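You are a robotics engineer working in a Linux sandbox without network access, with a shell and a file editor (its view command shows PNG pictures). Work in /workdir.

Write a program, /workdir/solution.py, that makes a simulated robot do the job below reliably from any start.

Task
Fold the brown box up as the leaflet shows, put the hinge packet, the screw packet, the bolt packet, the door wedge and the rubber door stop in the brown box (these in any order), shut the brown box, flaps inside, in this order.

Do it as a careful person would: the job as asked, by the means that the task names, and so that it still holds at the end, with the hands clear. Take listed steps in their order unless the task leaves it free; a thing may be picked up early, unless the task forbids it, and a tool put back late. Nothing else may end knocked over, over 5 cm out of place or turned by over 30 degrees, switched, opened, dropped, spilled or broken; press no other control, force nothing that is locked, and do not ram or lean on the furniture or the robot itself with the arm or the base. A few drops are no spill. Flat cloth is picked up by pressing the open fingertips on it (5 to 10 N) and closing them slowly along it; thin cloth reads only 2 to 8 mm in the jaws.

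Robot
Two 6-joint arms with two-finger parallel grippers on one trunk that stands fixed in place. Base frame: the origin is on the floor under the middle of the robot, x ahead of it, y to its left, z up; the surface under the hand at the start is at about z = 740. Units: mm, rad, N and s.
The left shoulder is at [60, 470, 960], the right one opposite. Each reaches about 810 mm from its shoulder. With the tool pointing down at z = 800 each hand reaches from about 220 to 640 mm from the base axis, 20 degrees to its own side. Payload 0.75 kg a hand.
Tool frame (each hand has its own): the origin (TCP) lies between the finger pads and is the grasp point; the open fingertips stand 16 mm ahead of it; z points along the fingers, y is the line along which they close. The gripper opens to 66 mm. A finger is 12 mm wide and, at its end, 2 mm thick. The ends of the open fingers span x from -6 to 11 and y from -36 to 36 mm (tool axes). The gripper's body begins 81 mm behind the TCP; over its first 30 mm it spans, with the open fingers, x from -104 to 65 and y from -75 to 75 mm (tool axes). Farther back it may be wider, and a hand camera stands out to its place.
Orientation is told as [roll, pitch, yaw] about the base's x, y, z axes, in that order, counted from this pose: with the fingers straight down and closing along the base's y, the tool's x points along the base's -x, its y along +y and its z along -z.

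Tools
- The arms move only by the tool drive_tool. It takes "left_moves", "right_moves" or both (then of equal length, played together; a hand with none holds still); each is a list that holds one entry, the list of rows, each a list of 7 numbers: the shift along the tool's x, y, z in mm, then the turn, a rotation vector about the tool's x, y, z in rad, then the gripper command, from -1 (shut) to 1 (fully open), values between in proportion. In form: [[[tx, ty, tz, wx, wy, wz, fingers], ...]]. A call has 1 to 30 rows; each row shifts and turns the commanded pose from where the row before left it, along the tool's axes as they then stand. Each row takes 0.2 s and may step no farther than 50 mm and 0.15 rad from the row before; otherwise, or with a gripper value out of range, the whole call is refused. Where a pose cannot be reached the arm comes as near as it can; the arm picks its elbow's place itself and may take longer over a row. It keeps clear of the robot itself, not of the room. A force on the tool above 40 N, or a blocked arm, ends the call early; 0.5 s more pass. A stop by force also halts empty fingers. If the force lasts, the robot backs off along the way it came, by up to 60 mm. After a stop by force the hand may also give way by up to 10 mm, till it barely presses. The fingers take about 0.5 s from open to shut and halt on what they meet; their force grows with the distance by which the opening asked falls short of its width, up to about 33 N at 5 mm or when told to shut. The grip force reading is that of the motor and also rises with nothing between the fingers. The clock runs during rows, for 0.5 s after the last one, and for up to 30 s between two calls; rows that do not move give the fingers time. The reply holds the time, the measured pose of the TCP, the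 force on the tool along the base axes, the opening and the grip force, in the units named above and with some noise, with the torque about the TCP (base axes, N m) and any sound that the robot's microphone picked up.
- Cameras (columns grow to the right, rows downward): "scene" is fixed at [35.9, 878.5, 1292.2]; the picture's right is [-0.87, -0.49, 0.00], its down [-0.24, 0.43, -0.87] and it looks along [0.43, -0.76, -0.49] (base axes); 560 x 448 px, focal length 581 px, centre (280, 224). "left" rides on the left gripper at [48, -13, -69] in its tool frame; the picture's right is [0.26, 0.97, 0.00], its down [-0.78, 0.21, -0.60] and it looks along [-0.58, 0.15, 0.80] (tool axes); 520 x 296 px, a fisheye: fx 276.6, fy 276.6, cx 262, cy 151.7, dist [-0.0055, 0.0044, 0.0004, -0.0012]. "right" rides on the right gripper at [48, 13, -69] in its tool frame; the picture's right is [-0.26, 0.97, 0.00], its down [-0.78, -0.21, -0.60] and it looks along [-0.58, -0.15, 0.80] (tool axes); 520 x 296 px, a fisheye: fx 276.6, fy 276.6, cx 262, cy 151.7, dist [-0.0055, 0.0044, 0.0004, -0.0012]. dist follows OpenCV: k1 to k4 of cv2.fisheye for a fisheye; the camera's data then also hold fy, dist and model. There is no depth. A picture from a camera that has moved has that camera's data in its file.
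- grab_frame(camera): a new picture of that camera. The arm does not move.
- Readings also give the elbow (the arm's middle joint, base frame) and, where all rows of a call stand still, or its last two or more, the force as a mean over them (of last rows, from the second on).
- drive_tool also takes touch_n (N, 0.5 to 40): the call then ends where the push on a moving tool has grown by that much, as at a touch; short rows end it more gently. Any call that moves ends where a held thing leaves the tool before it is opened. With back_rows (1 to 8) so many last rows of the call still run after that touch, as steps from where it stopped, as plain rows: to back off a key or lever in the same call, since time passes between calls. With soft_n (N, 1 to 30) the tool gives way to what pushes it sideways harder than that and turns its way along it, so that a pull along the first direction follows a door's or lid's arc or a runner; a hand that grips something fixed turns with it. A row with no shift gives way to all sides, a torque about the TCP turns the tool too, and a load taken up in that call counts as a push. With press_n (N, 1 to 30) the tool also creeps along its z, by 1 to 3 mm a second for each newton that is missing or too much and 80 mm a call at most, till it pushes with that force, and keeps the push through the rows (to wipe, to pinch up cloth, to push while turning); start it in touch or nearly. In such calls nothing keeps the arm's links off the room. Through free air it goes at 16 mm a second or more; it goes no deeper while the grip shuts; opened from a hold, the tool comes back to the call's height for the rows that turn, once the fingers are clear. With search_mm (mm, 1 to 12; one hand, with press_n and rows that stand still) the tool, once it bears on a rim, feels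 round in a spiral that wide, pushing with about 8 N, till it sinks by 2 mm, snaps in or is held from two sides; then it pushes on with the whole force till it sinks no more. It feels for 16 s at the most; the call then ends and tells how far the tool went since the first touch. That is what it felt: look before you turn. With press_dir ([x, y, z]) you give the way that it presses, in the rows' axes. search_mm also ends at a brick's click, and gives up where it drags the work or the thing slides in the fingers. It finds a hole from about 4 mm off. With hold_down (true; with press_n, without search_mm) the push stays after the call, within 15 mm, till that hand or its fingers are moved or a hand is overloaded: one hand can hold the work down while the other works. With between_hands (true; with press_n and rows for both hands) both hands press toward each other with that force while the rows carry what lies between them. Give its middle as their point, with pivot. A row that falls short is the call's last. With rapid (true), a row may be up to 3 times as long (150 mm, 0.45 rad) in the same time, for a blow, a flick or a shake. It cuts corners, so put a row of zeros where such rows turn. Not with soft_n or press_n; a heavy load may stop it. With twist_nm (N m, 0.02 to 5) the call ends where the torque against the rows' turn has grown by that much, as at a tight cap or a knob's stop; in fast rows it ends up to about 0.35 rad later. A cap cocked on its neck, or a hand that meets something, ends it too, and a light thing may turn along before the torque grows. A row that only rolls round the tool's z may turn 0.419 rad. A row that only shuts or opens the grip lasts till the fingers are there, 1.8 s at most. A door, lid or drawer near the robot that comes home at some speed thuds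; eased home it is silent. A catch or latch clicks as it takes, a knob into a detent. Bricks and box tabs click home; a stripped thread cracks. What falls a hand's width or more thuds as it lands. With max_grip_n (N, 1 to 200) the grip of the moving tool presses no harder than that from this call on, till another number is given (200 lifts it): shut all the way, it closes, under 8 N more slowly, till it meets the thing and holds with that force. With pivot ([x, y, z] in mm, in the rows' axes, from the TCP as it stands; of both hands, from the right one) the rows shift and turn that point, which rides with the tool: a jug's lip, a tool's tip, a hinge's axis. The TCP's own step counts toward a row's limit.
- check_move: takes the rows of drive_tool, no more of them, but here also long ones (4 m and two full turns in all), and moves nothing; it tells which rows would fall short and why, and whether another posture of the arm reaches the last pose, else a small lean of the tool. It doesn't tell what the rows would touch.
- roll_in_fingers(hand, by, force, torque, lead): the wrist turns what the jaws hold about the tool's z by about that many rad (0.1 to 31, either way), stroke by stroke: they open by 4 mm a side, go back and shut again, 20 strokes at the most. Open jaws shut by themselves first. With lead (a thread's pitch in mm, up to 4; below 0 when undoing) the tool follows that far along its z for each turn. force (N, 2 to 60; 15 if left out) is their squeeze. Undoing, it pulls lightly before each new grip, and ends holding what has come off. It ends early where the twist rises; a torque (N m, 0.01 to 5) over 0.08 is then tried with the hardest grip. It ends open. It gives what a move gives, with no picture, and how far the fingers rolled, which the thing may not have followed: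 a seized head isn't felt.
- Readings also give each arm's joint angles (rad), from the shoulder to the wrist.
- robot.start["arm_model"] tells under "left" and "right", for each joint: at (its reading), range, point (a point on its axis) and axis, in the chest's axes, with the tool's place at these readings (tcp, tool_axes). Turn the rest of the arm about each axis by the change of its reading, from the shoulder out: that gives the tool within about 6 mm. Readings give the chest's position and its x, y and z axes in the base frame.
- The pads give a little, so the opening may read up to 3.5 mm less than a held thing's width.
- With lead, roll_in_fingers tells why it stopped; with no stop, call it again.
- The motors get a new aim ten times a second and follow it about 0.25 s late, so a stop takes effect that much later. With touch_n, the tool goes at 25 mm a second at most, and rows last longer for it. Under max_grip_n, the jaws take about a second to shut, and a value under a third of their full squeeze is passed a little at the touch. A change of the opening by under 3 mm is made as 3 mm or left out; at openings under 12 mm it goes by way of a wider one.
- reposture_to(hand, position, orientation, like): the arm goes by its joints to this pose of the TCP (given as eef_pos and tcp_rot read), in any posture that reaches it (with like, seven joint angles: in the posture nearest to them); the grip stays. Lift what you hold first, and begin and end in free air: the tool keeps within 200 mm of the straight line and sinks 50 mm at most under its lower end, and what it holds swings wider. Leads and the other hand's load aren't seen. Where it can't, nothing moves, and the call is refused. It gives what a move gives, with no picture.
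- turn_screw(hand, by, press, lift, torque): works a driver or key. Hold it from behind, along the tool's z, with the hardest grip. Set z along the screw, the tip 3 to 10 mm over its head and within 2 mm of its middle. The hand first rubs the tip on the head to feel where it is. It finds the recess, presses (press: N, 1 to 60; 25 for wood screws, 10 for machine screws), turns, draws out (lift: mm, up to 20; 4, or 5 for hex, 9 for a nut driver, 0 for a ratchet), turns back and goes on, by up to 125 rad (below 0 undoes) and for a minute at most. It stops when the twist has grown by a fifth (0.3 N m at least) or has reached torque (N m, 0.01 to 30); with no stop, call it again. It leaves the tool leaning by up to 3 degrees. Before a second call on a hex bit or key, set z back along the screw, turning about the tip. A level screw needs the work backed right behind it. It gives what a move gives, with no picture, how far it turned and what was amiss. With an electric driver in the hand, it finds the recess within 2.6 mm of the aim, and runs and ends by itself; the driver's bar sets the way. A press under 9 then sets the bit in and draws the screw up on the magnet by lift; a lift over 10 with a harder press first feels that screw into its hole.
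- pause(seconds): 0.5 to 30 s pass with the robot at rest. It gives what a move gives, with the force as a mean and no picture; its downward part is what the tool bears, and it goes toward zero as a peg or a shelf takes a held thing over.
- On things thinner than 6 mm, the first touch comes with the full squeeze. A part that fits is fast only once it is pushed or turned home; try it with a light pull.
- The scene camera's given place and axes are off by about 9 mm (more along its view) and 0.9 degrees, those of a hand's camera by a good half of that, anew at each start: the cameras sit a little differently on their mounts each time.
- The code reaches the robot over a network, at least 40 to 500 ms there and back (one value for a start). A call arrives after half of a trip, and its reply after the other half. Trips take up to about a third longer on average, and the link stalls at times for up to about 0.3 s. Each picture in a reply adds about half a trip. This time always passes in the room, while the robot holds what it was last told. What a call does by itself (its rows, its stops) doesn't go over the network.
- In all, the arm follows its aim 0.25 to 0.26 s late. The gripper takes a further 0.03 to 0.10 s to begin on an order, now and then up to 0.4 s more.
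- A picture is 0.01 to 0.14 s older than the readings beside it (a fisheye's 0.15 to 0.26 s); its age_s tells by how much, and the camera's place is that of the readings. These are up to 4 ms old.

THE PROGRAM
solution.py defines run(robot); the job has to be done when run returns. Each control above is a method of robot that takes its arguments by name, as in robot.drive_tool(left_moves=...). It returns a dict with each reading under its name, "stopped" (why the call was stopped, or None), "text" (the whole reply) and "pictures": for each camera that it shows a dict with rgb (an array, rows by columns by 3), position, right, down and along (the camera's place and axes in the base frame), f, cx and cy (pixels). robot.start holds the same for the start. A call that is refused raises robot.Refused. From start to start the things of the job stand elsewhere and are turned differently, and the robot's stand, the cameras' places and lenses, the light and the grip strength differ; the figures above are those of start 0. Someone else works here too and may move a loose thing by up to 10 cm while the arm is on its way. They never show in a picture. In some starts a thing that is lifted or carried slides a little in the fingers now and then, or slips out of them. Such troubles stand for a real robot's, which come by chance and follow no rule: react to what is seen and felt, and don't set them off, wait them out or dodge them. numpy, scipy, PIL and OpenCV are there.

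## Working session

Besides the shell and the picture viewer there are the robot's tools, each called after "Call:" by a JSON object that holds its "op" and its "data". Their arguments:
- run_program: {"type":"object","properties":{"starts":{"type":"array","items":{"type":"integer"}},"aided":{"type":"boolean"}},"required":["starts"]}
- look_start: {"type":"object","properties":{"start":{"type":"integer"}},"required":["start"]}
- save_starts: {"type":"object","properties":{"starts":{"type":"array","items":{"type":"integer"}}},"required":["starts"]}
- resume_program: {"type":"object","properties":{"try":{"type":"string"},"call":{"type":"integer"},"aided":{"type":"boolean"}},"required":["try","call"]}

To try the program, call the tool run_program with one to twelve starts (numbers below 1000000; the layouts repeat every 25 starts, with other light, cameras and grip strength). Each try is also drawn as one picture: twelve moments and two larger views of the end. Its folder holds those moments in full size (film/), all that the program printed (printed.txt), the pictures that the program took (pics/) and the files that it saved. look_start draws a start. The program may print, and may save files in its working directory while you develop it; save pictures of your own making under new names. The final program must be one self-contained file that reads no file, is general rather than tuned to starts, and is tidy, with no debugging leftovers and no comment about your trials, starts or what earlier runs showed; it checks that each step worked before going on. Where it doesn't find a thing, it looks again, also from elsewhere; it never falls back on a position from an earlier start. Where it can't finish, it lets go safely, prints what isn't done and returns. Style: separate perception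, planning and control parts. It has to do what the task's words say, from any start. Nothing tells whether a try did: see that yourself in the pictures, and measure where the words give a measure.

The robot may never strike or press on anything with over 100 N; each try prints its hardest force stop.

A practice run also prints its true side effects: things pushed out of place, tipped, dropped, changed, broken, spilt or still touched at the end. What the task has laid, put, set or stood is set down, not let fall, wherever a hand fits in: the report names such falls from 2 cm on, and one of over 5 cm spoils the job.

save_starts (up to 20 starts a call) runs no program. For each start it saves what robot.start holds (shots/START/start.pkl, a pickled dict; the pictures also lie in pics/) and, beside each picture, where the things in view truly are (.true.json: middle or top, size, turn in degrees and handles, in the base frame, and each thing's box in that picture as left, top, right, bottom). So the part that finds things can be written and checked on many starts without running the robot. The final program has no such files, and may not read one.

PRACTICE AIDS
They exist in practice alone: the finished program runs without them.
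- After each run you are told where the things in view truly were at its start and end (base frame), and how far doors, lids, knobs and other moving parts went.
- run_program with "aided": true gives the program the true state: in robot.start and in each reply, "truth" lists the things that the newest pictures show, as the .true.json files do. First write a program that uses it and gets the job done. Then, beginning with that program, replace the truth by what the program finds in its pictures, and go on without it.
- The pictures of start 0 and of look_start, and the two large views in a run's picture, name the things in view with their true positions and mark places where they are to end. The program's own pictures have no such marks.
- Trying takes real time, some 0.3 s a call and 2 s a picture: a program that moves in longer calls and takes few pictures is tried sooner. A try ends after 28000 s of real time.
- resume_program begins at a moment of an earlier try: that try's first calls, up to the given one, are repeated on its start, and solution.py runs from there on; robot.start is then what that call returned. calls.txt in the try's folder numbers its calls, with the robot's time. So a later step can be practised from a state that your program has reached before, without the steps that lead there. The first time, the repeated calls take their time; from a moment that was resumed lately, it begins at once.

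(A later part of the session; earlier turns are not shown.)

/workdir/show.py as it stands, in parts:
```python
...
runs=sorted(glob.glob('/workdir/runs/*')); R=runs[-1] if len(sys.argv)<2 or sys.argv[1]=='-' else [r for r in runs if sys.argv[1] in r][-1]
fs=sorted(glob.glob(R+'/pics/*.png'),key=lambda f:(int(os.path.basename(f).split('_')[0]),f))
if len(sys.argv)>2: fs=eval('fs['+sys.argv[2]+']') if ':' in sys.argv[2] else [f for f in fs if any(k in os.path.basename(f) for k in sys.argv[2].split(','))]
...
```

Call:
{"op": "run_program", "data": {"starts": [100,101,102,103,104,105,106,107,108,109,110,111], "aided": false}}

```text
start 100: the program ran to its end; ended at 1361 s after 514 calls; force stops 0; side effects: none; picture: runs/080_start100/film.png
truly, at the start (base frame, mm): brown box middle [407.0, 149.0, 741.0], turned -158.0 degrees; hinge packet middle [522.0, 496.0, 749.0], turned -24.0 degrees; brown box inside top [408.0, 147.0, 743.0], turned -158.0 degrees; screw packet middle [566.0, 350.0, 750.0], turned 66.0 degrees; bolt packet middle [383.0, 396.0, 749.0], turned 146.0 degrees; door wedge middle [301.0, -199.0, 750.0], turned 104.0 degrees; rubber door stop middle [459.0, -302.0, 750.0], turned -62.0 degrees; brown box inner wall middle [348.0, 297.0, 741.0], turned to -0.0 degrees (shut 90.0, open 0.0); brown box left front ear middle [489.0, 297.0, 741.0], turned to -0.0 degrees (shut 90.0, open 0.0); brown box wall top middle [358.0, 272.0, 741.0], turned to -0.0 degrees (shut 90.0, open 0.0); brown box front wall middle [368.0, 247.0, 741.0], turned to -0.0 degrees (shut 90.0, open 0.0); brown box right back ear middle [325.0, 3.0, 741.0], turned to 0.0 degrees (shut 90.0, open 0.0); brown box right lid wing middle [373.0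, -90.0, 741.0], turned to 0.0 degrees (shut 90.0, open 0.0); brown box left side middle [529.0, 197.0, 741.0], turned to 0.0 degrees (shut 90.0, open 0.0); brown box right side middle [286.0, 100.0, 741.0], turned to 0.0 degrees (shut 90.0, open 0.0); brown box right front ear middle [246.0, 200.0, 741.0], turned to -0.0 degrees (shut 90.0, open 0.0)
truly, at the end (base frame, mm): brown box middle [409.0, -16.0, 741.0], turned 178.0 degrees; brown box inside top [409.0, -18.0, 743.0], turned 178.0 degrees; brown box back wall middle [406.0, -99.0, 766.0], turned to 87.8 degrees (shut 90.0, open 0.0); brown box wall top middle [411.0, 62.0, 790.0], turned to 89.6 degrees (shut 90.0, open 0.0); brown box front wall middle [411.0, 66.0, 766.0], turned to 89.4 degrees (shut 90.0, open 0.0); brown box inner wall middle [411.0, 59.0, 766.0], turned to 89.5 degrees (shut 90.0, open 0.0); brown box lid middle [409.0, -23.0, 786.0], turned to 94.7 degrees (shut 90.0, open 0.0); brown box right lid wing middle [309.0, -18.0, 768.0], turned to 96.6 degrees (shut 90.0, open 0.0)
truly, parts that move: brown box inner wall turns from 90 (shut) to 0 (open) degrees: -0 at the start, -1.4 to 109.9 on the way, 89.5 at the end; brown box left front ear turns from 90 (shut) to 0 (open) degrees: -0 at the start, -26.9 to 158.2 on the way, 89.6 at the end; brown box wall top turns from 90 (shut) to 0 (open) degrees: -0 at the start, -0 to 101.7 on the way, 89.6 at the end; brown box front wall turns from 90 (shut) to 0 (open) degrees: -0 at the start, -0.2 to 90.5 on the way, 89.4 at the end; brown box right back ear turns from 90 (shut) to 0 (open) degrees: 0 at the start, -30.3 to 160.5 on the way, 89.4 at the end; brown box right lid wing turns from 90 (shut) to 0 (open) degrees: 0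 at the start, 0 to 172 on the way, 96.6 at the end; brown box left side turns from 90 (shut) to 0 (open) degrees: 0 at the start, 0 to 148.7 on the way, 89.6 at the end; brown box right side turns from 90 (shut) to 0 (open) degrees: 0 at the start, 0 to 149.9 on the way, 90 at the end

start 101: the program ran to its end; ended at 1275 s after 499 calls; force stops 0; side effects: none; picture: runs/080_start101/film.png
truly, at the start (base frame, mm): brown box middle [392.0, 84.0, 741.0], turned 177.0 degrees; hinge packet middle [570.0, 295.0, 749.0], turned -146.0 degrees; brown box inside top [392.0, 82.0, 743.0], turned 177.0 degrees; screw packet middle [291.0, 302.0, 750.0], turned 88.0 degrees; bolt packet middle [578.0, 415.0, 749.0], turned -106.0 degrees; door wedge middle [432.0, -498.0, 750.0], turned -154.0 degrees; rubber door stop middle [324.0, -282.0, 750.0], turned 58.0 degrees; brown box inner wall middle [401.0, 244.0, 741.0], turned to -0.0 degrees (shut 90.0, open 0.0); brown box wall top middle [400.0, 217.0, 741.0], turned to -0.0 degrees (shut 90.0, open 0.0); brown box back wall middle [386.0, -22.0, 741.0], turned to -0.0 degrees (shut 90.0, open 0.0); brown box lid middle [380.0, -122.0, 741.0], turned to 0.0 degrees (shut 90.0, open 0.0); brown box front wall middle [398.0, 190.0, 741.0], turned to -0.0 degrees (shut 90.0, open 0.0); brown box right lid wing middle [259.0, -118.0, 741.0], turned to 0.0 degrees (shut 90.0, open 0.0); brown box right back ear middle [255.0, -13.0, 741.0], turned to 0.0 degrees (shut 90.0, open 0.0); brown box left front ear middle [528.0, 184.0, 741.0], turned to -0.0 degrees (shut 90.0, open 0.0); brown box lid flap middle [374.0, -218.0, 741.0], turned to 0.0 degrees (shut 90.0, open 0.0)
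truly, at the end (base frame, mm): brown box middle [408.0, -19.0, 741.0], turned 177.0 degrees; brown box inside top [408.0, -21.0, 743.0], turned 177.0 degrees; brown box back wall middle [404.0, -102.0, 766.0], turned to 87.5 degrees (shut 90.0, open 0.0); brown box wall top middle [412.0, 59.0, 790.0], turned to 80.8 degrees (shut 90.0, open 0.0); brown box front wall middle [412.0, 63.0, 766.0], turned to 89.5 degrees (shut 90.0, open 0.0); brown box inner wall middle [412.0, 56.0, 767.0], turned to 98.3 degrees (shut 90.0, open 0.0); brown box lid middle [408.0, -26.0, 787.0], turned to 94.2 degrees (shut 90.0, open 0.0); brown box right lid wing middle [308.0, -18.0, 769.0], turned to 95.7 degrees (shut 90.0, open 0.0); brown box right side middle [302.0, -14.0, 766.0], turned to 89.9 degrees (shut 90.0, open 0.0)
truly, parts that move: brown box inner wall turns from 90 (shut) to 0 (open) degrees: -0 at the start, -1.4 to 109.2 on the way, 98.3 at the end; brown box wall top turns from 90 (shut) to 0 (open) degrees: -0 at the start, -0 to 102.6 on the way, 80.8 at the end; brown box back wall turns from 90 (shut) to 0 (open) degrees: -0 at the start, -3 to 90.5 on the way, 87.5 at the end; brown box lid turns from 90 (shut) to 0 (open) degrees: 0 at the start, -0.6 to 94.5 on the way, 94.2 at the end; brown box front wall turns from 90 (shut) to 0 (open) degrees: -0 at the start, -0.2 to 90.5 on the way, 89.5 at the end; brown box right lid wing turns from 90 (shut) to 0 (open) degrees: 0 at the start, 0 to 172 on the way, 95.7 at the end; brown box right back ear turns from 90 (shut) to 0 (open) degrees: 0 at the start, -30.7 to 161.3 on the way, 89.4 at the end; brown box left front ear turns from 90 (shut) to 0 (open) degrees: -0 at the start, -25 to 159.4 on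 the way, 89.6 at the end

start 102: the program ran to its end; ended at 1257 s after 505 calls; force stops 0; side effects: none; picture: runs/080_start102/film.png
truly, at the start (base frame, mm): brown box middle [426.0, -146.0, 741.0], turned 33.0 degrees; hinge packet middle [515.0, 300.0, 749.0], turned -39.0 degrees; brown box inside top [425.0, -145.0, 743.0], turned 33.0 degrees; screw packet middle [663.0, 267.0, 750.0], turned 45.0 degrees; bolt packet middle [329.0, 359.0, 749.0], turned 79.0 degrees; door wedge middle [449.0, -466.0, 750.0], turned 81.0 degrees; rubber door stop middle [376.0, -403.0, 750.0], turned -92.0 degrees; brown box left side middle [316.0, -217.0, 741.0], turned to 0.0 degrees (shut 90.0, open 0.0); brown box left front ear middle [374.0, -307.0, 741.0], turned to -0.0 degrees (shut 90.0, open 0.0); brown box front wall middle [483.0, -235.0, 741.0], turned to -0.0 degrees (shut 90.0, open 0.0); brown box left back ear middle [259.0, -129.0, 741.0], turned to 0.0 degrees (shut 90.0, open 0.0); brown box lid flap middle [262.0, 108.0, 741.0], turned to 0.0 degrees (shut 90.0, open 0.0); brown box wall top middle [498.0, -258.0, 741.0], turned to -0.0 degrees (shut 90.0, open 0.0); brown box back wall middle [368.0, -58.0, 741.0], turned to -0.0 degrees (shut 90.0, open 0.0); brown box lid middle [314.0, 27.0, 741.0], turned to -0.0 degrees (shut 90.0, open 0.0); brown box inner wall middle [512.0, -281.0, 741.0], turned to -0.0 degrees (shut 90.0, open 0.0)
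truly, at the end (base frame, mm): brown box middle [414.0, -6.0, 741.0], turned 1.0 degrees; hinge packet middle [465.0, 19.0, 752.0], turned 91.0 degrees; brown box inside top [414.0, -4.0, 743.0], turned 1.0 degrees; screw packet middle [350.0, 23.0, 753.0], turned -89.0 degrees; bolt packet middle [413.0, 22.0, 752.0], turned 92.0 degrees; door wedge middle [440.0, -43.0, 753.0], turned 0.0 degrees; rubber door stop middle [359.0, -43.0, 753.0], turned -92.0 degrees; brown box wall top middle [416.0, -84.0, 790.0], turned to 88.8 degrees (shut 90.0, open 0.0); brown box front wall middle [416.0, -88.0, 766.0], turned to 89.4 degrees (shut 90.0, open 0.0); brown box inner wall middle [416.0, -80.0, 766.0], turned to 90.4 degrees (shut 90.0, open 0.0); brown box left back ear middle [333.0, 71.0, 765.0], turned to 89.5 degrees (shut 90.0, open 0.0); brown box back wall middle [413.0, 77.0, 766.0], turned to 88.1 degrees (shut 90.0, open 0.0); brown box lid flap middle [416.0, -76.0, 764.0], turned to 85.8 degrees (shut 90.0, open 0.0); brown box right back ear middle [492.0, 74.0, 766.0], turned to 90.3 degrees (shut 90.0, open 0.0); brown box lid middle [414.0, 1.0, 787.0], turned to 94.0 degrees (shut 90.0, open 0.0)
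truly, parts that move: brown box left side turns from 90 (shut) to 0 (open) degrees: 0 at the start, 0 to 150.1 on the way, 89.9 at the end; brown box left front ear turns from 90 (shut) to 0 (open) degrees: -0 at the start, -30.4 to 160 on the way, 89.6 at the end; brown box front wall turns from 90 (shut) to 0 (open) degrees: -0 at the start, -0.2 to 90.5 on the way, 89.4 at the end; brown box left back ear turns from 90 (shut) to 0 (open) degrees: 0 at the start, -30.6 to 162.1 on the way, 89.5 at the end; brown box lid flap turns from 90 (shut) to 0 (open) degrees: 0 at the start, 0 to 134.4 on the way, 85.8 at the end; brown box wall top turns from 90 (shut) to 0 (open) degrees: -0 at the start, -0 to 97.6 on the way, 88.8 at the end; brown box back wall turns from 90 (shut) to 0 (open) degrees: -0 at the start, -2.3 to 90.5 on the way, 88.1 at the end; brown box lid turns from 90 (shut) to 0 (open) degrees: -0 at the start, -0.5 to 94.3 on the way, 94 at the end

start 103: the program ran to its end; ended at 1536 s after 576 calls; force stops 0; side effects: none; picture: runs/080_start103/film.png
truly, at the start (base frame, mm): brown box middle [444.0, 56.0, 741.0], turned -169.0 degrees; hinge packet middle [354.0, 363.0, 749.0], turned -36.0 degrees; brown box inside top [444.0, 54.0, 743.0], turned -169.0 degrees; screw packet middle [721.0, 342.0, 750.0], turned 64.0 degrees; bolt packet middle [482.0, 441.0, 749.0], turned -136.0 degrees; door wedge middle [379.0, -326.0, 750.0], turned -25.0 degrees; rubber door stop middle [381.0, -403.0, 750.0], turned -149.0 degrees; brown box right back ear middle [337.0, -73.0, 741.0], turned to 0.0 degrees (shut 90.0, open 0.0); brown box inner wall middle [412.0, 213.0, 741.0], turned to -0.0 degrees (shut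 90.0, open 0.0); brown box wall top middle [418.0, 186.0, 741.0], turned to -0.0 degrees (shut 90.0, open 0.0); brown box right lid wing middle [367.0, -173.0, 741.0], turned to 0.0 degrees (shut 90.0, open 0.0); brown box front wall middle [423.0, 160.0, 741.0], turned to -0.0 degrees (shut 90.0, open 0.0); brown box right side middle [316.0, 30.0, 741.0], turned to 0.0 degrees (shut 90.0, open 0.0); brown box back wall middle [465.0, -48.0, 741.0], turned to -0.0 degrees (shut 90.0, open 0.0); brown box left front ear middle [551.0, 187.0, 741.0], turned to -0.0 degrees (shut 90.0, open 0.0); brown box lid middle [484.0, -146.0, 741.0], turned to 0.0 degrees (shut 90.0, open 0.0)
truly, at the end (base frame, mm): brown box middle [403.0, -7.0, 741.0], turned 178.0 degrees; brown box inside top [403.0, -9.0, 743.0], turned 178.0 degrees; brown box back wall middle [400.0, -90.0, 766.0], turned to 87.4 degrees (shut 90.0, open 0.0); brown box wall top middle [406.0, 72.0, 790.0], turned to 82.2 degrees (shut 90.0, open 0.0); brown box front wall middle [406.0, 75.0, 766.0], turned to 89.5 degrees (shut 90.0, open 0.0); brown box inner wall middle [406.0, 68.0, 767.0], turned to 96.9 degrees (shut 90.0, open 0.0); brown box lid flap middle [405.0, 63.0, 771.0], turned to 87.4 degrees (shut 90.0, open 0.0); brown box lid middle [403.0, -14.0, 790.0], turned to 92.2 degrees (shut 90.0, open 0.0); brown box right lid wing middle [304.0, -7.0, 772.0], turned to 98.1 degrees (shut 90.0, open 0.0)
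truly, parts that move: brown box right back ear turns from 90 (shut) to 0 (open) degrees: 0 at the start, -33.4 to 159.1 on the way, 89.5 at the end; brown box inner wall turns from 90 (shut) to 0 (open) degrees: -0 at the start, -1.4 to 127.5 on the way, 96.9 at the end; brown box wall top turns from 90 (shut) to 0 (open) degrees: -0 at the start, -0 to 103.3 on the way, 82.2 at the end; brown box right lid wing turns from 90 (shut) to 0 (open) degrees: 0 at the start, 0 to 172 on the way, 98.1 at the end; brown box front wall turns from 90 (shut) to 0 (open) degrees: -0 at the start, -0.2 to 90.7 on the way, 89.5 at the end; brown box right side turns from 90 (shut) to 0 (open) degrees: 0 at the start, 0 to 150.9 on the way, 90.7 at the end; brown box back wall turns from 90 (shut) to 0 (open) degrees: -0 at the start, -0.7 to 90.5 on the way, 87.4 at the end; brown box left front ear turns from 90 (shut) to 0 (open) degrees: -0 at the start, -25.7 to 158.2 on the way, 89.6 at the end
moving the screw packet aside: stopped in row 8 (left hand): the force on the tool changed by as much as was asked; the commanded pose now lies on the row's line, as far along as the tool got

start 104: the program ran to its end; ended at 1347 s after 536 calls; force stops 0; side effects: none; picture: runs/080_start104/film.png
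truly, at the start (base frame, mm): brown box middle [459.0, 131.0, 741.0], turned -177.0 degrees; hinge packet middle [354.0, 348.0, 749.0], turned 21.0 degrees; brown box inside top [460.0, 129.0, 743.0], turned -177.0 degrees; screw packet middle [558.0, 423.0, 750.0], turned 46.0 degrees; bolt packet middle [632.0, 296.0, 749.0], turned 2.0 degrees; door wedge middle [474.0, -320.0, 750.0], turned 117.0 degrees; rubber door stop middle [345.0, -352.0, 750.0], turned 109.0 degrees; brown box right front ear middle [324.0, 231.0, 741.0], turned to -0.0 degrees (shut 90.0, open 0.0); brown box right side middle [329.0, 124.0, 741.0], turned to 0.0 degrees (shut 90.0, open 0.0); brown box front wall middle [454.0, 236.0, 741.0], turned to -0.0 degrees (shut 90.0, open 0.0); brown box wall top middle [453.0, 264.0, 741.0], turned to -0.0 degrees (shut 90.0, open 0.0); brown box inner wall middle [452.0, 290.0, 741.0], turned to -0.0 degrees (shut 90.0, open 0.0); brown box right lid wing middle [350.0, -85.0, 741.0], turned to 0.0 degrees (shut 90.0, open 0.0); brown box right back ear middle [334.0, 19.0, 741.0], turned to 0.0 degrees (shut 90.0, open 0.0); brown box back wall middle [465.0, 25.0, 741.0], turned to -0.0 degrees (shut 90.0, open 0.0); brown box lid middle [470.0, -75.0, 741.0], turned to 0.0 degrees (shut 90.0, open 0.0)
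truly, at the end (base frame, mm): brown box middle [408.0, 6.0, 741.0], turned 178.0 degrees; brown box inside top [408.0, 5.0, 743.0], turned 178.0 degrees; brown box wall top middle [410.0, 85.0, 790.0], turned to 87.5 degrees (shut 90.0, open 0.0); brown box front wall middle [410.0, 88.0, 766.0], turned to 89.4 degrees (shut 90.0, open 0.0); brown box inner wall middle [410.0, 81.0, 766.0], turned to 91.6 degrees (shut 90.0, open 0.0); brown box back wall middle [406.0, -76.0, 766.0], turned to 87.7 degrees (shut 90.0, open 0.0); brown box lid middle [408.0, -1.0, 786.0], turned to 94.6 degrees (shut 90.0, open 0.0); brown box right side middle [301.0, 9.0, 766.0], turned to 89.6 degrees (shut 90.0, open 0.0)
truly, parts that move: brown box right front ear turns from 90 (shut) to 0 (open) degrees: -0 at the start, -30.1 to 160.9 on the way, 89.6 at the end; brown box right side turns from 90 (shut) to 0 (open) degrees: 0 at the start, 0 to 150.1 on the way, 89.6 at the end; brown box front wall turns from 90 (shut) to 0 (open) degrees: -0 at the start, -0.2 to 90.7 on the way, 89.4 at the end; brown box wall top turns from 90 (shut) to 0 (open) degrees: -0 at the start, -0 to 101 on the way, 87.5 at the end; brown box inner wall turns from 90 (shut) to 0 (open) degrees: -0 at the start, -1.4 to 110.6 on the way, 91.6 at the end; brown box right lid wing turns from 90 (shut) to 0 (open) degrees: 0 at the start, 0 to 172 on the way, 95.9 at the end; brown box right back ear turns from 90 (shut) to 0 (open) degrees: 0 at the start, -30.3 to 160.6 on the way, 89.4 at the end; brown box back wall turns from 90 (shut) to 0 (open) degrees: -0 at the start, -2.2 to 90.5 on the way, 87.7 at the end
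moving the bolt packet aside: the bolt packet is not in the fingers
moving the bolt packet aside: stopped in row 8 (left hand): the force on the tool changed by as much as was asked; the commanded pose now lies on the row's line, as far along as the tool got

start 105: the program ran to its end; ended at 1344 s after 519 calls; force stops 0; side effects: none; picture: runs/080_start105/film.png
truly, at the start (base frame, mm): brown box middle [449.0, -17.0, 741.0], turned 7.0 degrees; hinge packet middle [346.0, 353.0, 749.0], turned 73.0 degrees; brown box inside top [449.0, -15.0, 743.0], turned 7.0 degrees; screw packet middle [462.0, 401.0, 750.0], turned -91.0 degrees; bolt packet middle [706.0, 257.0, 749.0], turned -14.0 degrees; door wedge middle [566.0, -321.0, 750.0], turned 132.0 degrees; rubber door stop middle [365.0, -448.0, 750.0], turned -143.0 degrees; brown box left front ear middle [332.0, -140.0, 741.0], turned to -0.0 degrees (shut 90.0, open 0.0); brown box left side middle [319.0, -33.0, 741.0], turned to 0.0 degrees (shut 90.0, open 0.0); brown box left lid wing middle [304.0, 176.0, 741.0], turned to 0.0 degrees (shut 90.0, open 0.0); brown box front wall middle [462.0, -122.0, 741.0], turned to -0.0 degrees (shut 90.0, open 0.0); brown box wall top middle [465.0, -149.0, 741.0], turned to -0.0 degrees (shut 90.0, open 0.0); brown box left back ear middle [307.0, 72.0, 741.0], turned to 0.0 degrees (shut 90.0, open 0.0); brown box inner wall middle [468.0, -176.0, 741.0], turned to -0.0 degrees (shut 90.0, open 0.0); brown box lid middle [424.0, 188.0, 741.0], turned to 0.0 degrees (shut 90.0, open 0.0); brown box back wall middle [436.0, 88.0, 741.0], turned to -0.0 degrees (shut 90.0, open 0.0)
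truly, at the end (base frame, mm): brown box middle [407.0, -2.0, 741.0], turned 0.0 degrees; hinge packet middle [461.0, 22.0, 752.0], turned -89.0 degrees; brown box inside top [407.0, 0.0, 743.0], turned 0.0 degrees; screw packet middle [356.0, 29.0, 753.0], turned -89.0 degrees; bolt packet middle [410.0, 24.0, 752.0], turned 92.0 degrees; door wedge middle [435.0, -39.0, 753.0], turned -179.0 degrees; rubber door stop middle [352.0, -35.0, 753.0], turned -143.0 degrees; brown box wall top middle [407.0, -81.0, 790.0], turned to 89.5 degrees (shut 90.0, open 0.0); brown box left front ear middle [330.0, -80.0, 765.0], turned to 89.6 degrees (shut 90.0, open 0.0); brown box back wall middle [407.0, 80.0, 766.0], turned to 87.6 degrees (shut 90.0, open 0.0); brown box left back ear middle [328.0, 76.0, 765.0], turned to 89.4 degrees (shut 90.0, open 0.0); brown box front wall middle [407.0, -84.0, 766.0], turned to 89.4 degrees (shut 90.0, open 0.0); brown box inner wall middle [407.0, -77.0, 766.0], turned to 89.7 degrees (shut 90.0, open 0.0); brown box lid flap middle [407.0, -72.0, 764.0], turned to 85.0 degrees (shut 90.0, open 0.0); brown box right back ear middle [487.0, 76.0, 766.0], turned to 89.5 degrees (shut 90.0, open 0.0); brown box lid middle [407.0, 5.0, 786.0], turned to 94.7 degrees (shut 90.0, open 0.0)
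truly, parts that move: brown box left front ear turns from 90 (shut) to 0 (open) degrees: -0 at the start, -31.2 to 163.5 on the way, 89.6 at the end; brown box left side turns from 90 (shut) to 0 (open) degrees: 0 at the start, 0 to 150.3 on the way, 90.2 at the end; brown box left lid wing turns from 90 (shut) to 0 (open) degrees: 0 at the start, 0 to 172 on the way, 97.1 at the end; brown box front wall turns from 90 (shut) to 0 (open) degrees: -0 at the start, -0.2 to 90 on the way, 89.4 at the end; brown box wall top turns from 90 (shut) to 0 (open) degrees: -0 at the start, -0 to 100.5 on the way, 89.5 at the end; brown box left back ear turns from 90 (shut) to 0 (open) degrees: 0 at the start, -31.4 to 160.7 on the way, 89.4 at the end; brown box inner wall turns from 90 (shut) to 0 (open) degrees: -0 at the start, -1.4 to 109.5 on the way, 89.7 at the end; brown box lid turns from 90 (shut) to 0 (open) degrees: 0 at the start, -0.7 to 94.7 on the way, 94.7 at the end

start 106: the program ran to its end; ended at 1424 s after 518 calls; force stops 0; side effects: none; picture: runs/080_start106/film.png
truly, at the start (base frame, mm): brown box middle [388.0, 30.0, 741.0], turned -171.0 degrees; hinge packet middle [333.0, 364.0, 749.0], turned -179.0 degrees; brown box inside top [388.0, 28.0, 743.0], turned -171.0 degrees; screw packet middle [515.0, 355.0, 750.0], turned -168.0 degrees; bolt packet middle [590.0, 448.0, 749.0], turned -107.0 degrees; door wedge middle [495.0, -326.0, 750.0], turned -97.0 degrees; rubber door stop middle [568.0, -359.0, 750.0], turned 53.0 degrees; brown box right back ear middle [276.0, -95.0, 741.0], turned to 0.0 degrees (shut 90.0, open 0.0); brown box back wall middle [405.0, -75.0, 741.0], turned to -0.0 degrees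 (shut 90.0, open 0.0); brown box right lid wing middle [303.0, -196.0, 741.0], turned to 0.0 degrees (shut 90.0, open 0.0); brown box lid middle [422.0, -174.0, 741.0], turned to 0.0 degrees (shut 90.0, open 0.0); brown box right side middle [259.0, 8.0, 741.0], turned to 0.0 degrees (shut 90.0, open 0.0); brown box inner wall middle [362.0, 188.0, 741.0], turned to -0.0 degrees (shut 90.0, open 0.0); brown box lid flap middle [437.0, -269.0, 741.0], turned to 0.0 degrees (shut 90.0, open 0.0); brown box wall top middle [366.0, 161.0, 741.0], turned to -0.0 degrees (shut 90.0, open 0.0); brown box left back ear middle [534.0, -53.0, 741.0], turned to 0.0 degrees (shut 90.0, open 0.0)
truly, at the end (base frame, mm): brown box middle [409.0, 7.0, 741.0], turned 178.0 degrees; brown box inside top [409.0, 5.0, 743.0], turned 178.0 degrees; brown box wall top middle [412.0, 86.0, 790.0], turned to 88.3 degrees (shut 90.0, open 0.0); brown box front wall middle [412.0, 89.0, 766.0], turned to 89.4 degrees (shut 90.0, open 0.0); brown box inner wall middle [411.0, 82.0, 766.0], turned to 90.8 degrees (shut 90.0, open 0.0); brown box back wall middle [406.0, -76.0, 766.0], turned to 87.6 degrees (shut 90.0, open 0.0); brown box right side middle [303.0, 11.0, 766.0], turned to 90.0 degrees (shut 90.0, open 0.0); brown box lid middle [409.0, 0.0, 786.0], turned to 94.7 degrees (shut 90.0, open 0.0)
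truly, parts that move: brown box right back ear turns from 90 (shut) to 0 (open) degrees: 0 at the start, -31.4 to 161.5 on the way, 89.4 at the end; brown box back wall turns from 90 (shut) to 0 (open) degrees: -0 at the start, -2.9 to 90.5 on the way, 87.6 at the end; brown box right lid wing turns from 90 (shut) to 0 (open) degrees: 0 at the start, 0 to 172 on the way, 98.4 at the end; brown box lid turns from 90 (shut) to 0 (open) degrees: 0 at the start, -0.7 to 94.7 on the way, 94.7 at the end; brown box right side turns from 90 (shut) to 0 (open) degrees: 0 at the start, 0 to 150.3 on the way, 90 at the end; brown box inner wall turns from 90 (shut) to 0 (open) degrees: -0 at the start, -1.4 to 110.1 on the way, 90.8 at the end; brown box lid flap turns from 90 (shut) to 0 (open) degrees: 0 at the start, 0 to 126.7 on the way, 85 at the end; brown box wall top turns from 90 (shut) to 0 (open) degrees: -0 at the start, -0 to 102.5 on the way, 88.3 at the end

start 107: the program ran to its end; ended at 1397 s after 522 calls; force stops 0; side effects: none; picture: runs/080_start107/film.png
truly, at the start (base frame, mm): brown box middle [365.0, 61.0, 741.0], turned 172.0 degrees; hinge packet middle [319.0, 301.0, 749.0], turned 156.0 degrees; brown box inside top [364.0, 60.0, 743.0], turned 172.0 degrees; screw packet middle [467.0, 426.0, 750.0], turned -70.0 degrees; bolt packet middle [558.0, 371.0, 749.0], turned 24.0 degrees; door wedge middle [357.0, -349.0, 750.0], turned -62.0 degrees; rubber door stop middle [243.0, -314.0, 750.0], turned 87.0 degrees; brown box inner wall middle [386.0, 220.0, 741.0], turned to -0.0 degrees (shut 90.0, open 0.0); brown box wall top middle [382.0, 193.0, 741.0], turned to -0.0 degrees (shut 90.0, open 0.0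); brown box front wall middle [379.0, 166.0, 741.0], turned to -0.0 degrees (shut 90.0, open 0.0); brown box back wall middle [350.0, -43.0, 741.0], turned to -0.0 degrees (shut 90.0, open 0.0); brown box right back ear middle [221.0, -25.0, 741.0], turned to 0.0 degrees (shut 90.0, open 0.0); brown box lid middle [337.0, -143.0, 741.0], turned to 0.0 degrees (shut 90.0, open 0.0); brown box right lid wing middle [217.0, -130.0, 741.0], turned to 0.0 degrees (shut 90.0, open 0.0); brown box left front ear middle [508.0, 150.0, 741.0], turned to -0.0 degrees (shut 90.0, open 0.0); brown box right front ear middle [250.0, 186.0, 741.0], turned to -0.0 degrees (shut 90.0, open 0.0)
truly, at the end (base frame, mm): brown box middle [409.0, 18.0, 741.0], turned 180.0 degrees; brown box inside top [409.0, 17.0, 743.0], turned 180.0 degrees; brown box wall top middle [410.0, 97.0, 790.0], turned to 88.8 degrees (shut 90.0, open 0.0); brown box front wall middle [410.0, 100.0, 766.0], turned to 89.4 degrees (shut 90.0, open 0.0); brown box inner wall middle [409.0, 93.0, 766.0], turned to 90.3 degrees (shut 90.0, open 0.0); brown box lid flap middle [409.0, 89.0, 767.0], turned to 86.1 degrees (shut 90.0, open 0.0); brown box back wall middle [408.0, -64.0, 766.0], turned to 87.5 degrees (shut 90.0, open 0.0); brown box lid middle [409.0, 11.0, 788.0], turned to 93.6 degrees (shut 90.0, open 0.0); brown box right side middle [302.0, 19.0, 766.0], turned to 90.2 degrees (shut 90.0, open 0.0)
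truly, parts that move: brown box inner wall turns from 90 (shut) to 0 (open) degrees: -0 at the start, -1.4 to 108.7 on the way, 90.3 at the end; brown box wall top turns from 90 (shut) to 0 (open) degrees: -0 at the start, -0 to 103 on the way, 88.8 at the end; brown box front wall turns from 90 (shut) to 0 (open) degrees: -0 at the start, -0.2 to 90.6 on the way, 89.4 at the end; brown box back wall turns from 90 (shut) to 0 (open) degrees: -0 at the start, -3.7 to 90.5 on the way, 87.5 at the end; brown box right back ear turns from 90 (shut) to 0 (open) degrees: 0 at the start, -32.6 to 160.6 on the way, 89.4 at the end; brown box lid turns from 90 (shut) to 0 (open) degrees: 0 at the start, -0.9 to 93.6 on the way, 93.6 at the end; brown box right lid wing turns from 90 (shut) to 0 (open) degrees: 0 at the start, 0 to 170.7 on the way, 94.7 at the end; brown box left front ear turns from 90 (shut) to 0 (open) degrees: -0 at the start, -27.5 to 158.9 on the way, 89.6 at the end
packing the fittings: stopped in row 17 (right hand): the held thing left the tool; the commanded pose is now the measured one

start 108: the program ran to its end; ended at 1378 s after 541 calls; force stops 0; side effects: none; picture: runs/080_start108/film.png
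truly, at the start (base frame, mm): brown box middle [390.0, 88.0, 741.0], turned -160.0 degrees; hinge packet middle [436.0, 354.0, 749.0], turned -124.0 degrees; brown box inside top [390.0, 86.0, 743.0], turned -160.0 degrees; screw packet middle [653.0, 197.0, 750.0], turned -65.0 degrees; bolt packet middle [308.0, 430.0, 749.0], turned -119.0 degrees; door wedge middle [496.0, -337.0, 750.0], turned 88.0 degrees; rubber door stop middle [384.0, -344.0, 750.0], turned -95.0 degrees; brown box right back ear middle [303.0, -56.0, 741.0], turned to 0.0 degrees (shut 90.0, open 0.0); brown box right lid wing middle [348.0, -150.0, 741.0], turned to 0.0 degrees (shut 90.0, open 0.0); brown box right side middle [267.0, 43.0, 741.0], turned to 0.0 degrees (shut 90.0, open 0.0); brown box front wall middle [353.0, 187.0, 741.0], turned to -0.0 degrees (shut 90.0, open 0.0); brown box wall top middle [344.0, 213.0, 741.0], turned to -0.0 degrees (shut 90.0, open 0.0); brown box inner wall middle [335.0, 238.0, 741.0], turned to -0.0 degrees (shut 90.0, open 0.0); brown box right front ear middle [230.0, 144.0, 741.0], turned to -0.0 degrees (shut 90.0, open 0.0); brown box back wall middle [426.0, -12.0, 741.0], turned to -0.0 degrees (shut 90.0, open 0.0); brown box lid middle [461.0, -106.0, 741.0], turned to 0.0 degrees (shut 90.0, open 0.0)
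truly, at the end (base frame, mm): brown box middle [416.0, -6.0, 741.0], turned -178.0 degrees; brown box inside top [417.0, -8.0, 743.0], turned -178.0 degrees; brown box back wall middle [419.0, -89.0, 766.0], turned to 87.5 degrees (shut 90.0, open 0.0); brown box wall top middle [414.0, 72.0, 790.0], turned to 87.5 degrees (shut 90.0, open 0.0); brown box front wall middle [414.0, 76.0, 766.0], turned to 89.4 degrees (shut 90.0, open 0.0); brown box inner wall middle [414.0, 68.0, 766.0], turned to 91.6 degrees (shut 90.0, open 0.0); brown box lid middle [417.0, -13.0, 788.0], turned to 93.8 degrees (shut 90.0, open 0.0); brown box right lid wing middle [317.0, -14.0, 769.0], turned to 97.0 degrees (shut 90.0, open 0.0); brown box right side middle [310.0, -10.0, 766.0], turned to 91.0 degrees (shut 90.0, open 0.0)
truly, parts that move: brown box right back ear turns from 90 (shut) to 0 (open) degrees: 0 at the start, -33.3 to 159.3 on the way, 89.5 at the end; brown box right lid wing turns from 90 (shut) to 0 (open) degrees: 0 at the start, 0 to 172 on the way, 97 at the end; brown box right side turns from 90 (shut) to 0 (open) degrees: 0 at the start, 0 to 150.7 on the way, 91 at the end; brown box front wall turns from 90 (shut) to 0 (open) degrees: -0 at the start, -0.2 to 90.6 on the way, 89.4 at the end; brown box wall top turns from 90 (shut) to 0 (open) degrees: -0 at the start, -0 to 103.2 on the way, 87.5 at the end; brown box inner wall turns from 90 (shut) to 0 (open) degrees: -0 at the start, -1.4 to 108.2 on the way, 91.6 at the end; brown box right front ear turns from 90 (shut) to 0 (open) degrees: -0 at the start, -33 to 160.7 on the way, 89.6 at the end; brown box back wall turns from 90 (shut) to 0 (open) degrees: -0 at the start, -2.4 to 90.5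 on the way, 87.5 at the end
moving the screw packet aside: stopped in row 8 (left hand): the force on the tool changed by as much as was asked; the commanded pose now lies on the row's line, as far along as the tool got

start 109: the program ran to its end; ended at 1416 s after 486 calls; force stops 0; side effects: none; picture: runs/080_start109/film.png
truly, at the start (base frame, mm): brown box middle [426.0, 80.0, 741.0], turned -172.0 degrees; hinge packet middle [318.0, 479.0, 749.0], turned 157.0 degrees; brown box inside top [427.0, 79.0, 743.0], turned -172.0 degrees; screw packet middle [510.0, 386.0, 750.0], turned -40.0 degrees; bolt packet middle [412.0, 380.0, 749.0], turned -124.0 degrees; door wedge middle [380.0, -433.0, 750.0], turned 75.0 degrees; rubber door stop middle [478.0, -282.0, 750.0], turned -101.0 degrees; brown box inner wall middle [404.0, 239.0, 741.0], turned to -0.0 degrees (shut 90.0, open 0.0); brown box wall top middle [408.0, 212.0, 741.0], turned to -0.0 degrees (shut 90.0, open 0.0); brown box front wall middle [412.0, 185.0, 741.0], turned to -0.0 degrees (shut 90.0, open 0.0); brown box right front ear middle [282.0, 168.0, 741.0], turned to -0.0 degrees (shut 90.0, open 0.0); brown box left front ear middle [541.0, 205.0, 741.0], turned to -0.0 degrees (shut 90.0, open 0.0); brown box right back ear middle [312.0, -42.0, 741.0], turned to 0.0 degrees (shut 90.0, open 0.0); brown box right lid wing middle [336.0, -144.0, 741.0], turned to 0.0 degrees (shut 90.0, open 0.0); brown box right side middle [297.0, 62.0, 741.0], turned to 0.0 degrees (shut 90.0, open 0.0); brown box left side middle [556.0, 99.0, 741.0], turned to 0.0 degrees (shut 90.0, open 0.0)
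truly, at the end (base frame, mm): brown box middle [380.0, 6.0, 741.0], turned 179.0 degrees; brown box inside top [380.0, 4.0, 743.0], turned 179.0 degrees; brown box wall top middle [381.0, 85.0, 790.0], turned to 88.8 degrees (shut 90.0, open 0.0); brown box front wall middle [381.0, 88.0, 766.0], turned to 89.4 degrees (shut 90.0, open 0.0); brown box inner wall middle [381.0, 81.0, 766.0], turned to 90.3 degrees (shut 90.0, open 0.0); brown box back wall middle [379.0, -77.0, 766.0], turned to 87.5 degrees (shut 90.0, open 0.0); brown box lid middle [380.0, -1.0, 787.0], turned to 94.2 degrees (shut 90.0, open 0.0)
truly, parts that move: brown box inner wall turns from 90 (shut) to 0 (open) degrees: -0 at the start, -1.4 to 109.8 on the way, 90.3 at the end; brown box wall top turns from 90 (shut) to 0 (open) degrees: -0 at the start, -0 to 102.6 on the way, 88.8 at the end; brown box front wall turns from 90 (shut) to 0 (open) degrees: -0 at the start, -0.2 to 90.3 on the way, 89.4 at the end; brown box right front ear turns from 90 (shut) to 0 (open) degrees: -0 at the start, -33 to 162.9 on the way, 89.6 at the end; brown box left front ear turns from 90 (shut) to 0 (open) degrees: -0 at the start, -28.2 to 161.8 on the way, 89.6 at the end; brown box right back ear turns from 90 (shut) to 0 (open) degrees: 0 at the start, -33.3 to 161.9 on the way, 89.4 at the end; brown box right lid wing turns from 90 (shut) to 0 (open) degrees: 0 at the start, 0 to 170.8 on the way, 95.7 at the end; brown box right side turns from 90 (shut) to 0 (open) degrees: 0 at the start, 0 to 150.8 on the way, 90 at the end

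start 110: the program ran to its end; ended at 1399 s after 523 calls; force stops 0; side effects: none; picture: runs/080_start110/film.png
truly, at the start (base frame, mm): brown box middle [379.0, 87.0, 741.0], turned -164.0 degrees; hinge packet middle [434.0, 329.0, 749.0], turned -39.0 degrees; brown box inside top [380.0, 86.0, 743.0], turned -164.0 degrees; screw packet middle [262.0, 322.0, 750.0], turned -34.0 degrees; bolt packet middle [379.0, 424.0, 749.0], turned 177.0 degrees; door wedge middle [295.0, -266.0, 750.0], turned -51.0 degrees; rubber door stop middle [476.0, -268.0, 750.0], turned -143.0 degrees; brown box left front ear middle [475.0, 227.0, 741.0], turned to -0.0 degrees (shut 90.0, open 0.0); brown box inner wall middle [335.0, 241.0, 741.0], turned to -0.0 degrees (shut 90.0, open 0.0); brown box right back ear middle [283.0, -50.0, 741.0], turned to 0.0 degrees (shut 90.0, open 0.0); brown box right lid wing middle [322.0, -147.0, 741.0], turned to 0.0 degrees (shut 90.0, open 0.0); brown box wall top middle [342.0, 215.0, 741.0], turned to -0.0 degrees (shut 90.0, open 0.0); brown box back wall middle [409.0, -14.0, 741.0], turned to -0.0 degrees (shut 90.0, open 0.0); brown box lid middle [437.0, -111.0, 741.0], turned to 0.0 degrees (shut 90.0, open 0.0); brown box front wall middle [350.0, 189.0, 741.0], turned to -0.0 degrees (shut 90.0, open 0.0); brown box right side middle [254.0, 51.0, 741.0], turned to 0.0 degrees (shut 90.0, open 0.0)
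truly, at the end (base frame, mm): brown box middle [406.0, -11.0, 741.0], turned -179.0 degrees; brown box inside top [406.0, -13.0, 743.0], turned -179.0 degrees; brown box right back ear middle [328.0, -91.0, 766.0], turned to 89.4 degrees (shut 90.0, open 0.0); brown box back wall middle [408.0, -94.0, 766.0], turned to 87.4 degrees (shut 90.0, open 0.0); brown box wall top middle [405.0, 67.0, 790.0], turned to 82.0 degrees (shut 90.0, open 0.0); brown box front wall middle [405.0, 70.0, 766.0], turned to 89.5 degrees (shut 90.0, open 0.0); brown box inner wall middle [405.0, 63.0, 767.0], turned to 97.1 degrees (shut 90.0, open 0.0); brown box lid flap middle [405.0, 59.0, 768.0], turned to 86.5 degrees (shut 90.0, open 0.0); brown box lid middle [406.0, -18.0, 789.0], turned to 93.1 degrees (shut 90.0, open 0.0); brown box right lid wing middle [307.0, -17.0, 770.0], turned to 96.7 degrees (shut 90.0, open 0.0); brown box right side middle [300.0, -13.0, 766.0], turned to 89.7 degrees (shut 90.0, open 0.0)
truly, parts that move: brown box left front ear turns from 90 (shut) to 0 (open) degrees: -0 at the start, -27.1 to 157.3 on the way, 89.6 at the end; brown box inner wall turns from 90 (shut) to 0 (open) degrees: -0 at the start, -1.3 to 109.5 on the way, 97.1 at the end; brown box right back ear turns from 90 (shut) to 0 (open) degrees: 0 at the start, -30.6 to 159 on the way, 89.4 at the end; brown box right lid wing turns from 90 (shut) to 0 (open) degrees: 0 at the start, 0 to 172 on the way, 96.7 at the end; brown box wall top turns from 90 (shut) to 0 (open) degrees: -0 at the start, -0 to 104.6 on the way, 82 at the end; brown box back wall turns from 90 (shut) to 0 (open) degrees: -0 at the start, -2.9 to 90.5 on the way, 87.4 at the end; brown box lid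 turns from 90 (shut) to 0 (open) degrees: 0 at the start, -0.6 to 93.6 on the way, 93.1 at the end; brown box front wall turns from 90 (shut) to 0 (open) degrees: -0 at the start, -0.2 to 90.6 on the way, 89.5 at the end

start 111: the program ran to its end; ended at 1342 s after 510 calls; force stops 0; side effects: none; picture: runs/080_start111/film.png
truly, at the start (base frame, mm): brown box middle [416.0, 29.0, 741.0], turned 177.0 degrees; hinge packet middle [350.0, 308.0, 749.0], turned -99.0 degrees; brown box inside top [416.0, 27.0, 743.0], turned 177.0 degrees; screw packet middle [412.0, 439.0, 750.0], turned -19.0 degrees; bolt packet middle [586.0, 411.0, 749.0], turned -96.0 degrees; door wedge middle [318.0, -360.0, 750.0], turned -38.0 degrees; rubber door stop middle [291.0, -479.0, 750.0], turned -7.0 degrees; brown box inner wall middle [425.0, 188.0, 741.0], turned to -0.0 degrees (shut 90.0, open 0.0); brown box wall top middle [423.0, 162.0, 741.0], turned to -0.0 degrees (shut 90.0, open 0.0); brown box front wall middle [422.0, 134.0, 741.0], turned to -0.0 degrees (shut 90.0, open 0.0); brown box right front ear middle [292.0, 143.0, 741.0], turned to -0.0 degrees (shut 90.0, open 0.0); brown box right back ear middle [280.0, -69.0, 741.0], turned to 0.0 degrees (shut 90.0, open 0.0); brown box right side middle [285.0, 36.0, 741.0], turned to 0.0 degrees (shut 90.0, open 0.0); brown box right lid wing middle [284.0, -174.0, 741.0], turned to 0.0 degrees (shut 90.0, open 0.0); brown box back wall middle [410.0, -77.0, 741.0], turned to -0.0 degrees (shut 90.0, open 0.0); brown box left front ear middle [552.0, 129.0, 741.0], turned to -0.0 degrees (shut 90.0, open 0.0)
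truly, at the end (base frame, mm): brown box middle [403.0, -18.0, 741.0], turned 178.0 degrees; brown box inside top [403.0, -20.0, 743.0], turned 178.0 degrees; brown box back wall middle [400.0, -101.0, 766.0], turned to 87.6 degrees (shut 90.0, open 0.0); brown box wall top middle [407.0, 60.0, 790.0], turned to 89.4 degrees (shut 90.0, open 0.0); brown box front wall middle [407.0, 63.0, 766.0], turned to 89.4 degrees (shut 90.0, open 0.0); brown box inner wall middle [406.0, 56.0, 766.0], turned to 89.8 degrees (shut 90.0, open 0.0); brown box lid middle [403.0, -25.0, 786.0], turned to 94.9 degrees (shut 90.0, open 0.0); brown box right lid wing middle [304.0, -19.0, 768.0], turned to 98.9 degrees (shut 90.0, open 0.0); brown box right side middle [297.0, -14.0, 766.0], turned to 89.9 degrees (shut 90.0, open 0.0)
truly, parts that move: brown box inner wall turns from 90 (shut) to 0 (open) degrees: -0 at the start, -1.4 to 109.3 on the way, 89.8 at the end; brown box wall top turns from 90 (shut) to 0 (open) degrees: -0 at the start, -0 to 101.5 on the way, 89.4 at the end; brown box front wall turns from 90 (shut) to 0 (open) degrees: -0 at the start, -0.2 to 90.7 on the way, 89.4 at the end; brown box right front ear turns from 90 (shut) to 0 (open) degrees: -0 at the start, -31.4 to 159.2 on the way, 89.6 at the end; brown box right back ear turns from 90 (shut) to 0 (open) degrees: 0 at the start, -31.7 to 160.9 on the way, 89.4 at the end; brown box right side turns from 90 (shut) to 0 (open) degrees: 0 at the start, 0 to 150.4 on the way, 89.9 at the end; brown box right lid wing turns from 90 (shut) to 0 (open) degrees: 0 at the start, 0 to 172 on the way, 98.9 at the end; brown box back wall turns from 90 (shut) to 0 (open) degrees: -0 at the start, -1.3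 to 90.5 on the way, 87.6 at the end
moving the door wedge aside: the door wedge is not in the fingers
```

```bash
cd /workdir; cp -r src dev/src_B4; for d in $(ls -d runs/* | tail -12); do echo $d $(wc -l < $d/calls.txt); cut -c1-160 $d/printed.txt | head -12; done
```

```text
runs/080_start100 514
runs/080_start101 499
runs/080_start102 505
runs/080_start103 576
moving the screw packet aside: stopped in row 8 (left hand): the force on the tool changed by as much as was asked; the commanded pose now lies on the row's lin
runs/080_start104 536
moving the bolt packet aside: the bolt packet is not in the fingers
moving the bolt packet aside: stopped in row 8 (left hand): the force on the tool changed by as much as was asked; the commanded pose now lies on the row's line
runs/080_start105 519
runs/080_start106 518
runs/080_start107 522
packing the fittings: stopped in row 17 (right hand): the held thing left the tool; the commanded pose is now the measured one
runs/080_start108 541
moving the screw packet aside: stopped in row 8 (left hand): the force on the tool changed by as much as was asked; the commanded pose now lies on the row's lin
runs/080_start109 486
runs/080_start110 523
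runs/080_start111 510
moving the door wedge aside: the door wedge is not in the fingers
```

```bash
cd /workdir; ls runs/080_start107 runs/080_start107/film; ls runs/080_start107/pics | tail -14; tail -45 runs/080_start107/calls.txt | cut -c1-140
```

```text
runs/080_start107:
calls.txt
film
film.png
pics
printed.txt
solution.py

runs/080_start107/film:
00_0s.png
01_53s.png
02_99s.png
03_168s.png
04_232s.png
05_329s.png
06_456s.png
07_630s.png
08_828s.png
09_1027s.png
10_1201s.png
11_1397s.png
529_left.json
529_left.png
540_left.json
540_left.png
542_left.json
542_left.png
554_left.json
554_left.png
556_left.json
556_left.png
569_left.json
569_left.png
579_left.json
579_left.png
478 1274.3 s drive_tool
479 1278.4 s drive_tool
480 1280.7 s drive_tool
481 1282.8 s drive_tool
482 1286.3 s drive_tool
483 1286.4 s grab_frame
484 1292.3 s drive_tool
485 1292.4 s grab_frame
486 1299.2 s drive_tool
487 1300.1 s drive_tool
488 1300.9 s drive_tool
489 1303.3 s drive_tool
490 1305.5 s drive_tool
491 1306.8 s drive_tool
492 1310.2 s drive_tool
493 1311.1 s drive_tool
494 1313.3 s drive_tool
495 1315.6 s drive_tool
496 1319.1 s drive_tool
497 1319.3 s grab_frame
498 1324.7 s drive_tool
499 1324.8 s grab_frame
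500 1334.2 s drive_tool
501 1335.2 s drive_tool
502 1338.2 s drive_tool
503 1339.5 s drive_tool
504 1343.0 s drive_tool
505 1343.9 s drive_tool
506 1348.9 s drive_tool
507 1352.2 s drive_tool
508 1353.7 s drive_tool
509 1356.0 s drive_tool
510 1361.9 s drive_tool
511 1362.0 s grab_frame
512 1369.9 s drive_tool
513 1373.0 s drive_tool
514 1374.5 s drive_tool
515 1376.0 s drive_tool
516 1377.7 s drive_tool
517 1380.0 s drive_tool
518 1381.0 s drive_tool
519 1383.9 s drive_tool
520 1390.0 s drive_tool
521 1390.2 s grab_frame
522 1396.8 s drive_tool
```

View /workdir/runs/080_start107/film.png

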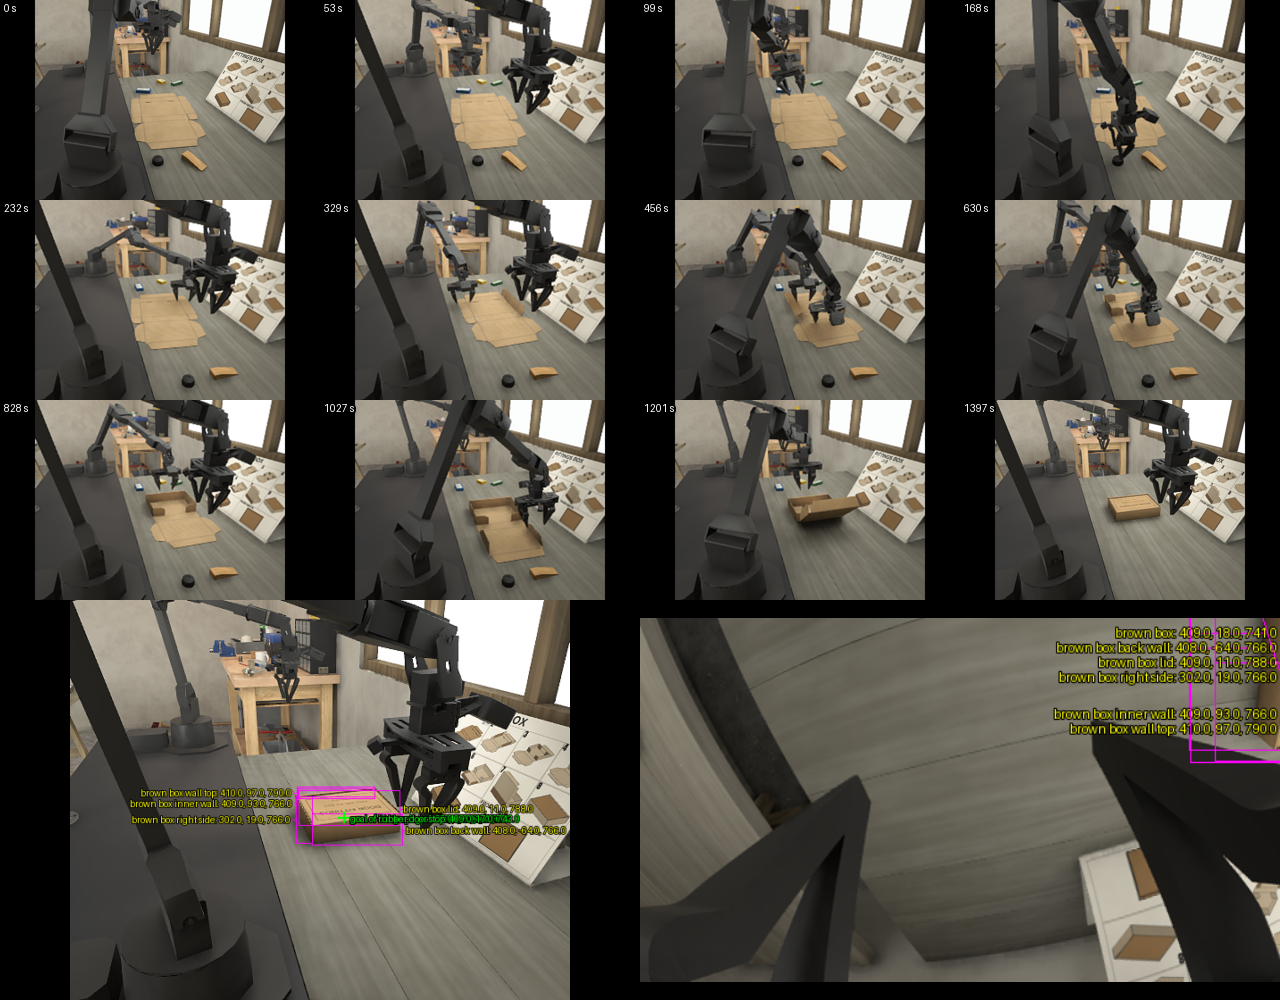

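```bash
cd /workdir; cat > dev/sheet.py <<'P'
import sys,glob,cv2,numpy as np
runs=sorted(glob.glob('/workdir/runs/'+sys.argv[1]+'*'))
rows=[]
for r in runs:
    P=sorted(glob.glob(r+'/pics/*.png'),key=lambda p:int(p.split('/')[-1].split('_')[0]))
    ims=[cv2.imread(p) for p in (P[-4],P[-1])]
    f=cv2.imread(sorted(glob.glob(r+'/film/*.png'))[-1]); f=cv2.resize(f,(int(f.shape[1]*296/f.shape[0]),296))
    row=np.hstack(ims+[f]); cv2.putText(row,r.split('_')[-1],(5,20),0,0.7,(0,255,255),2); rows.append(row)
for k in range(0,len(rows),4): cv2.imwrite('/workdir/dev/sheet_%s_%d.png'%(sys.argv[1],k//4),np.vstack(rows[k:k+4]))
P
python3 dev/sheet.py 080; ls dev/sheet_080*
```

```text
dev/sheet_080_0.png
dev/sheet_080_1.png
dev/sheet_080_2.png
```

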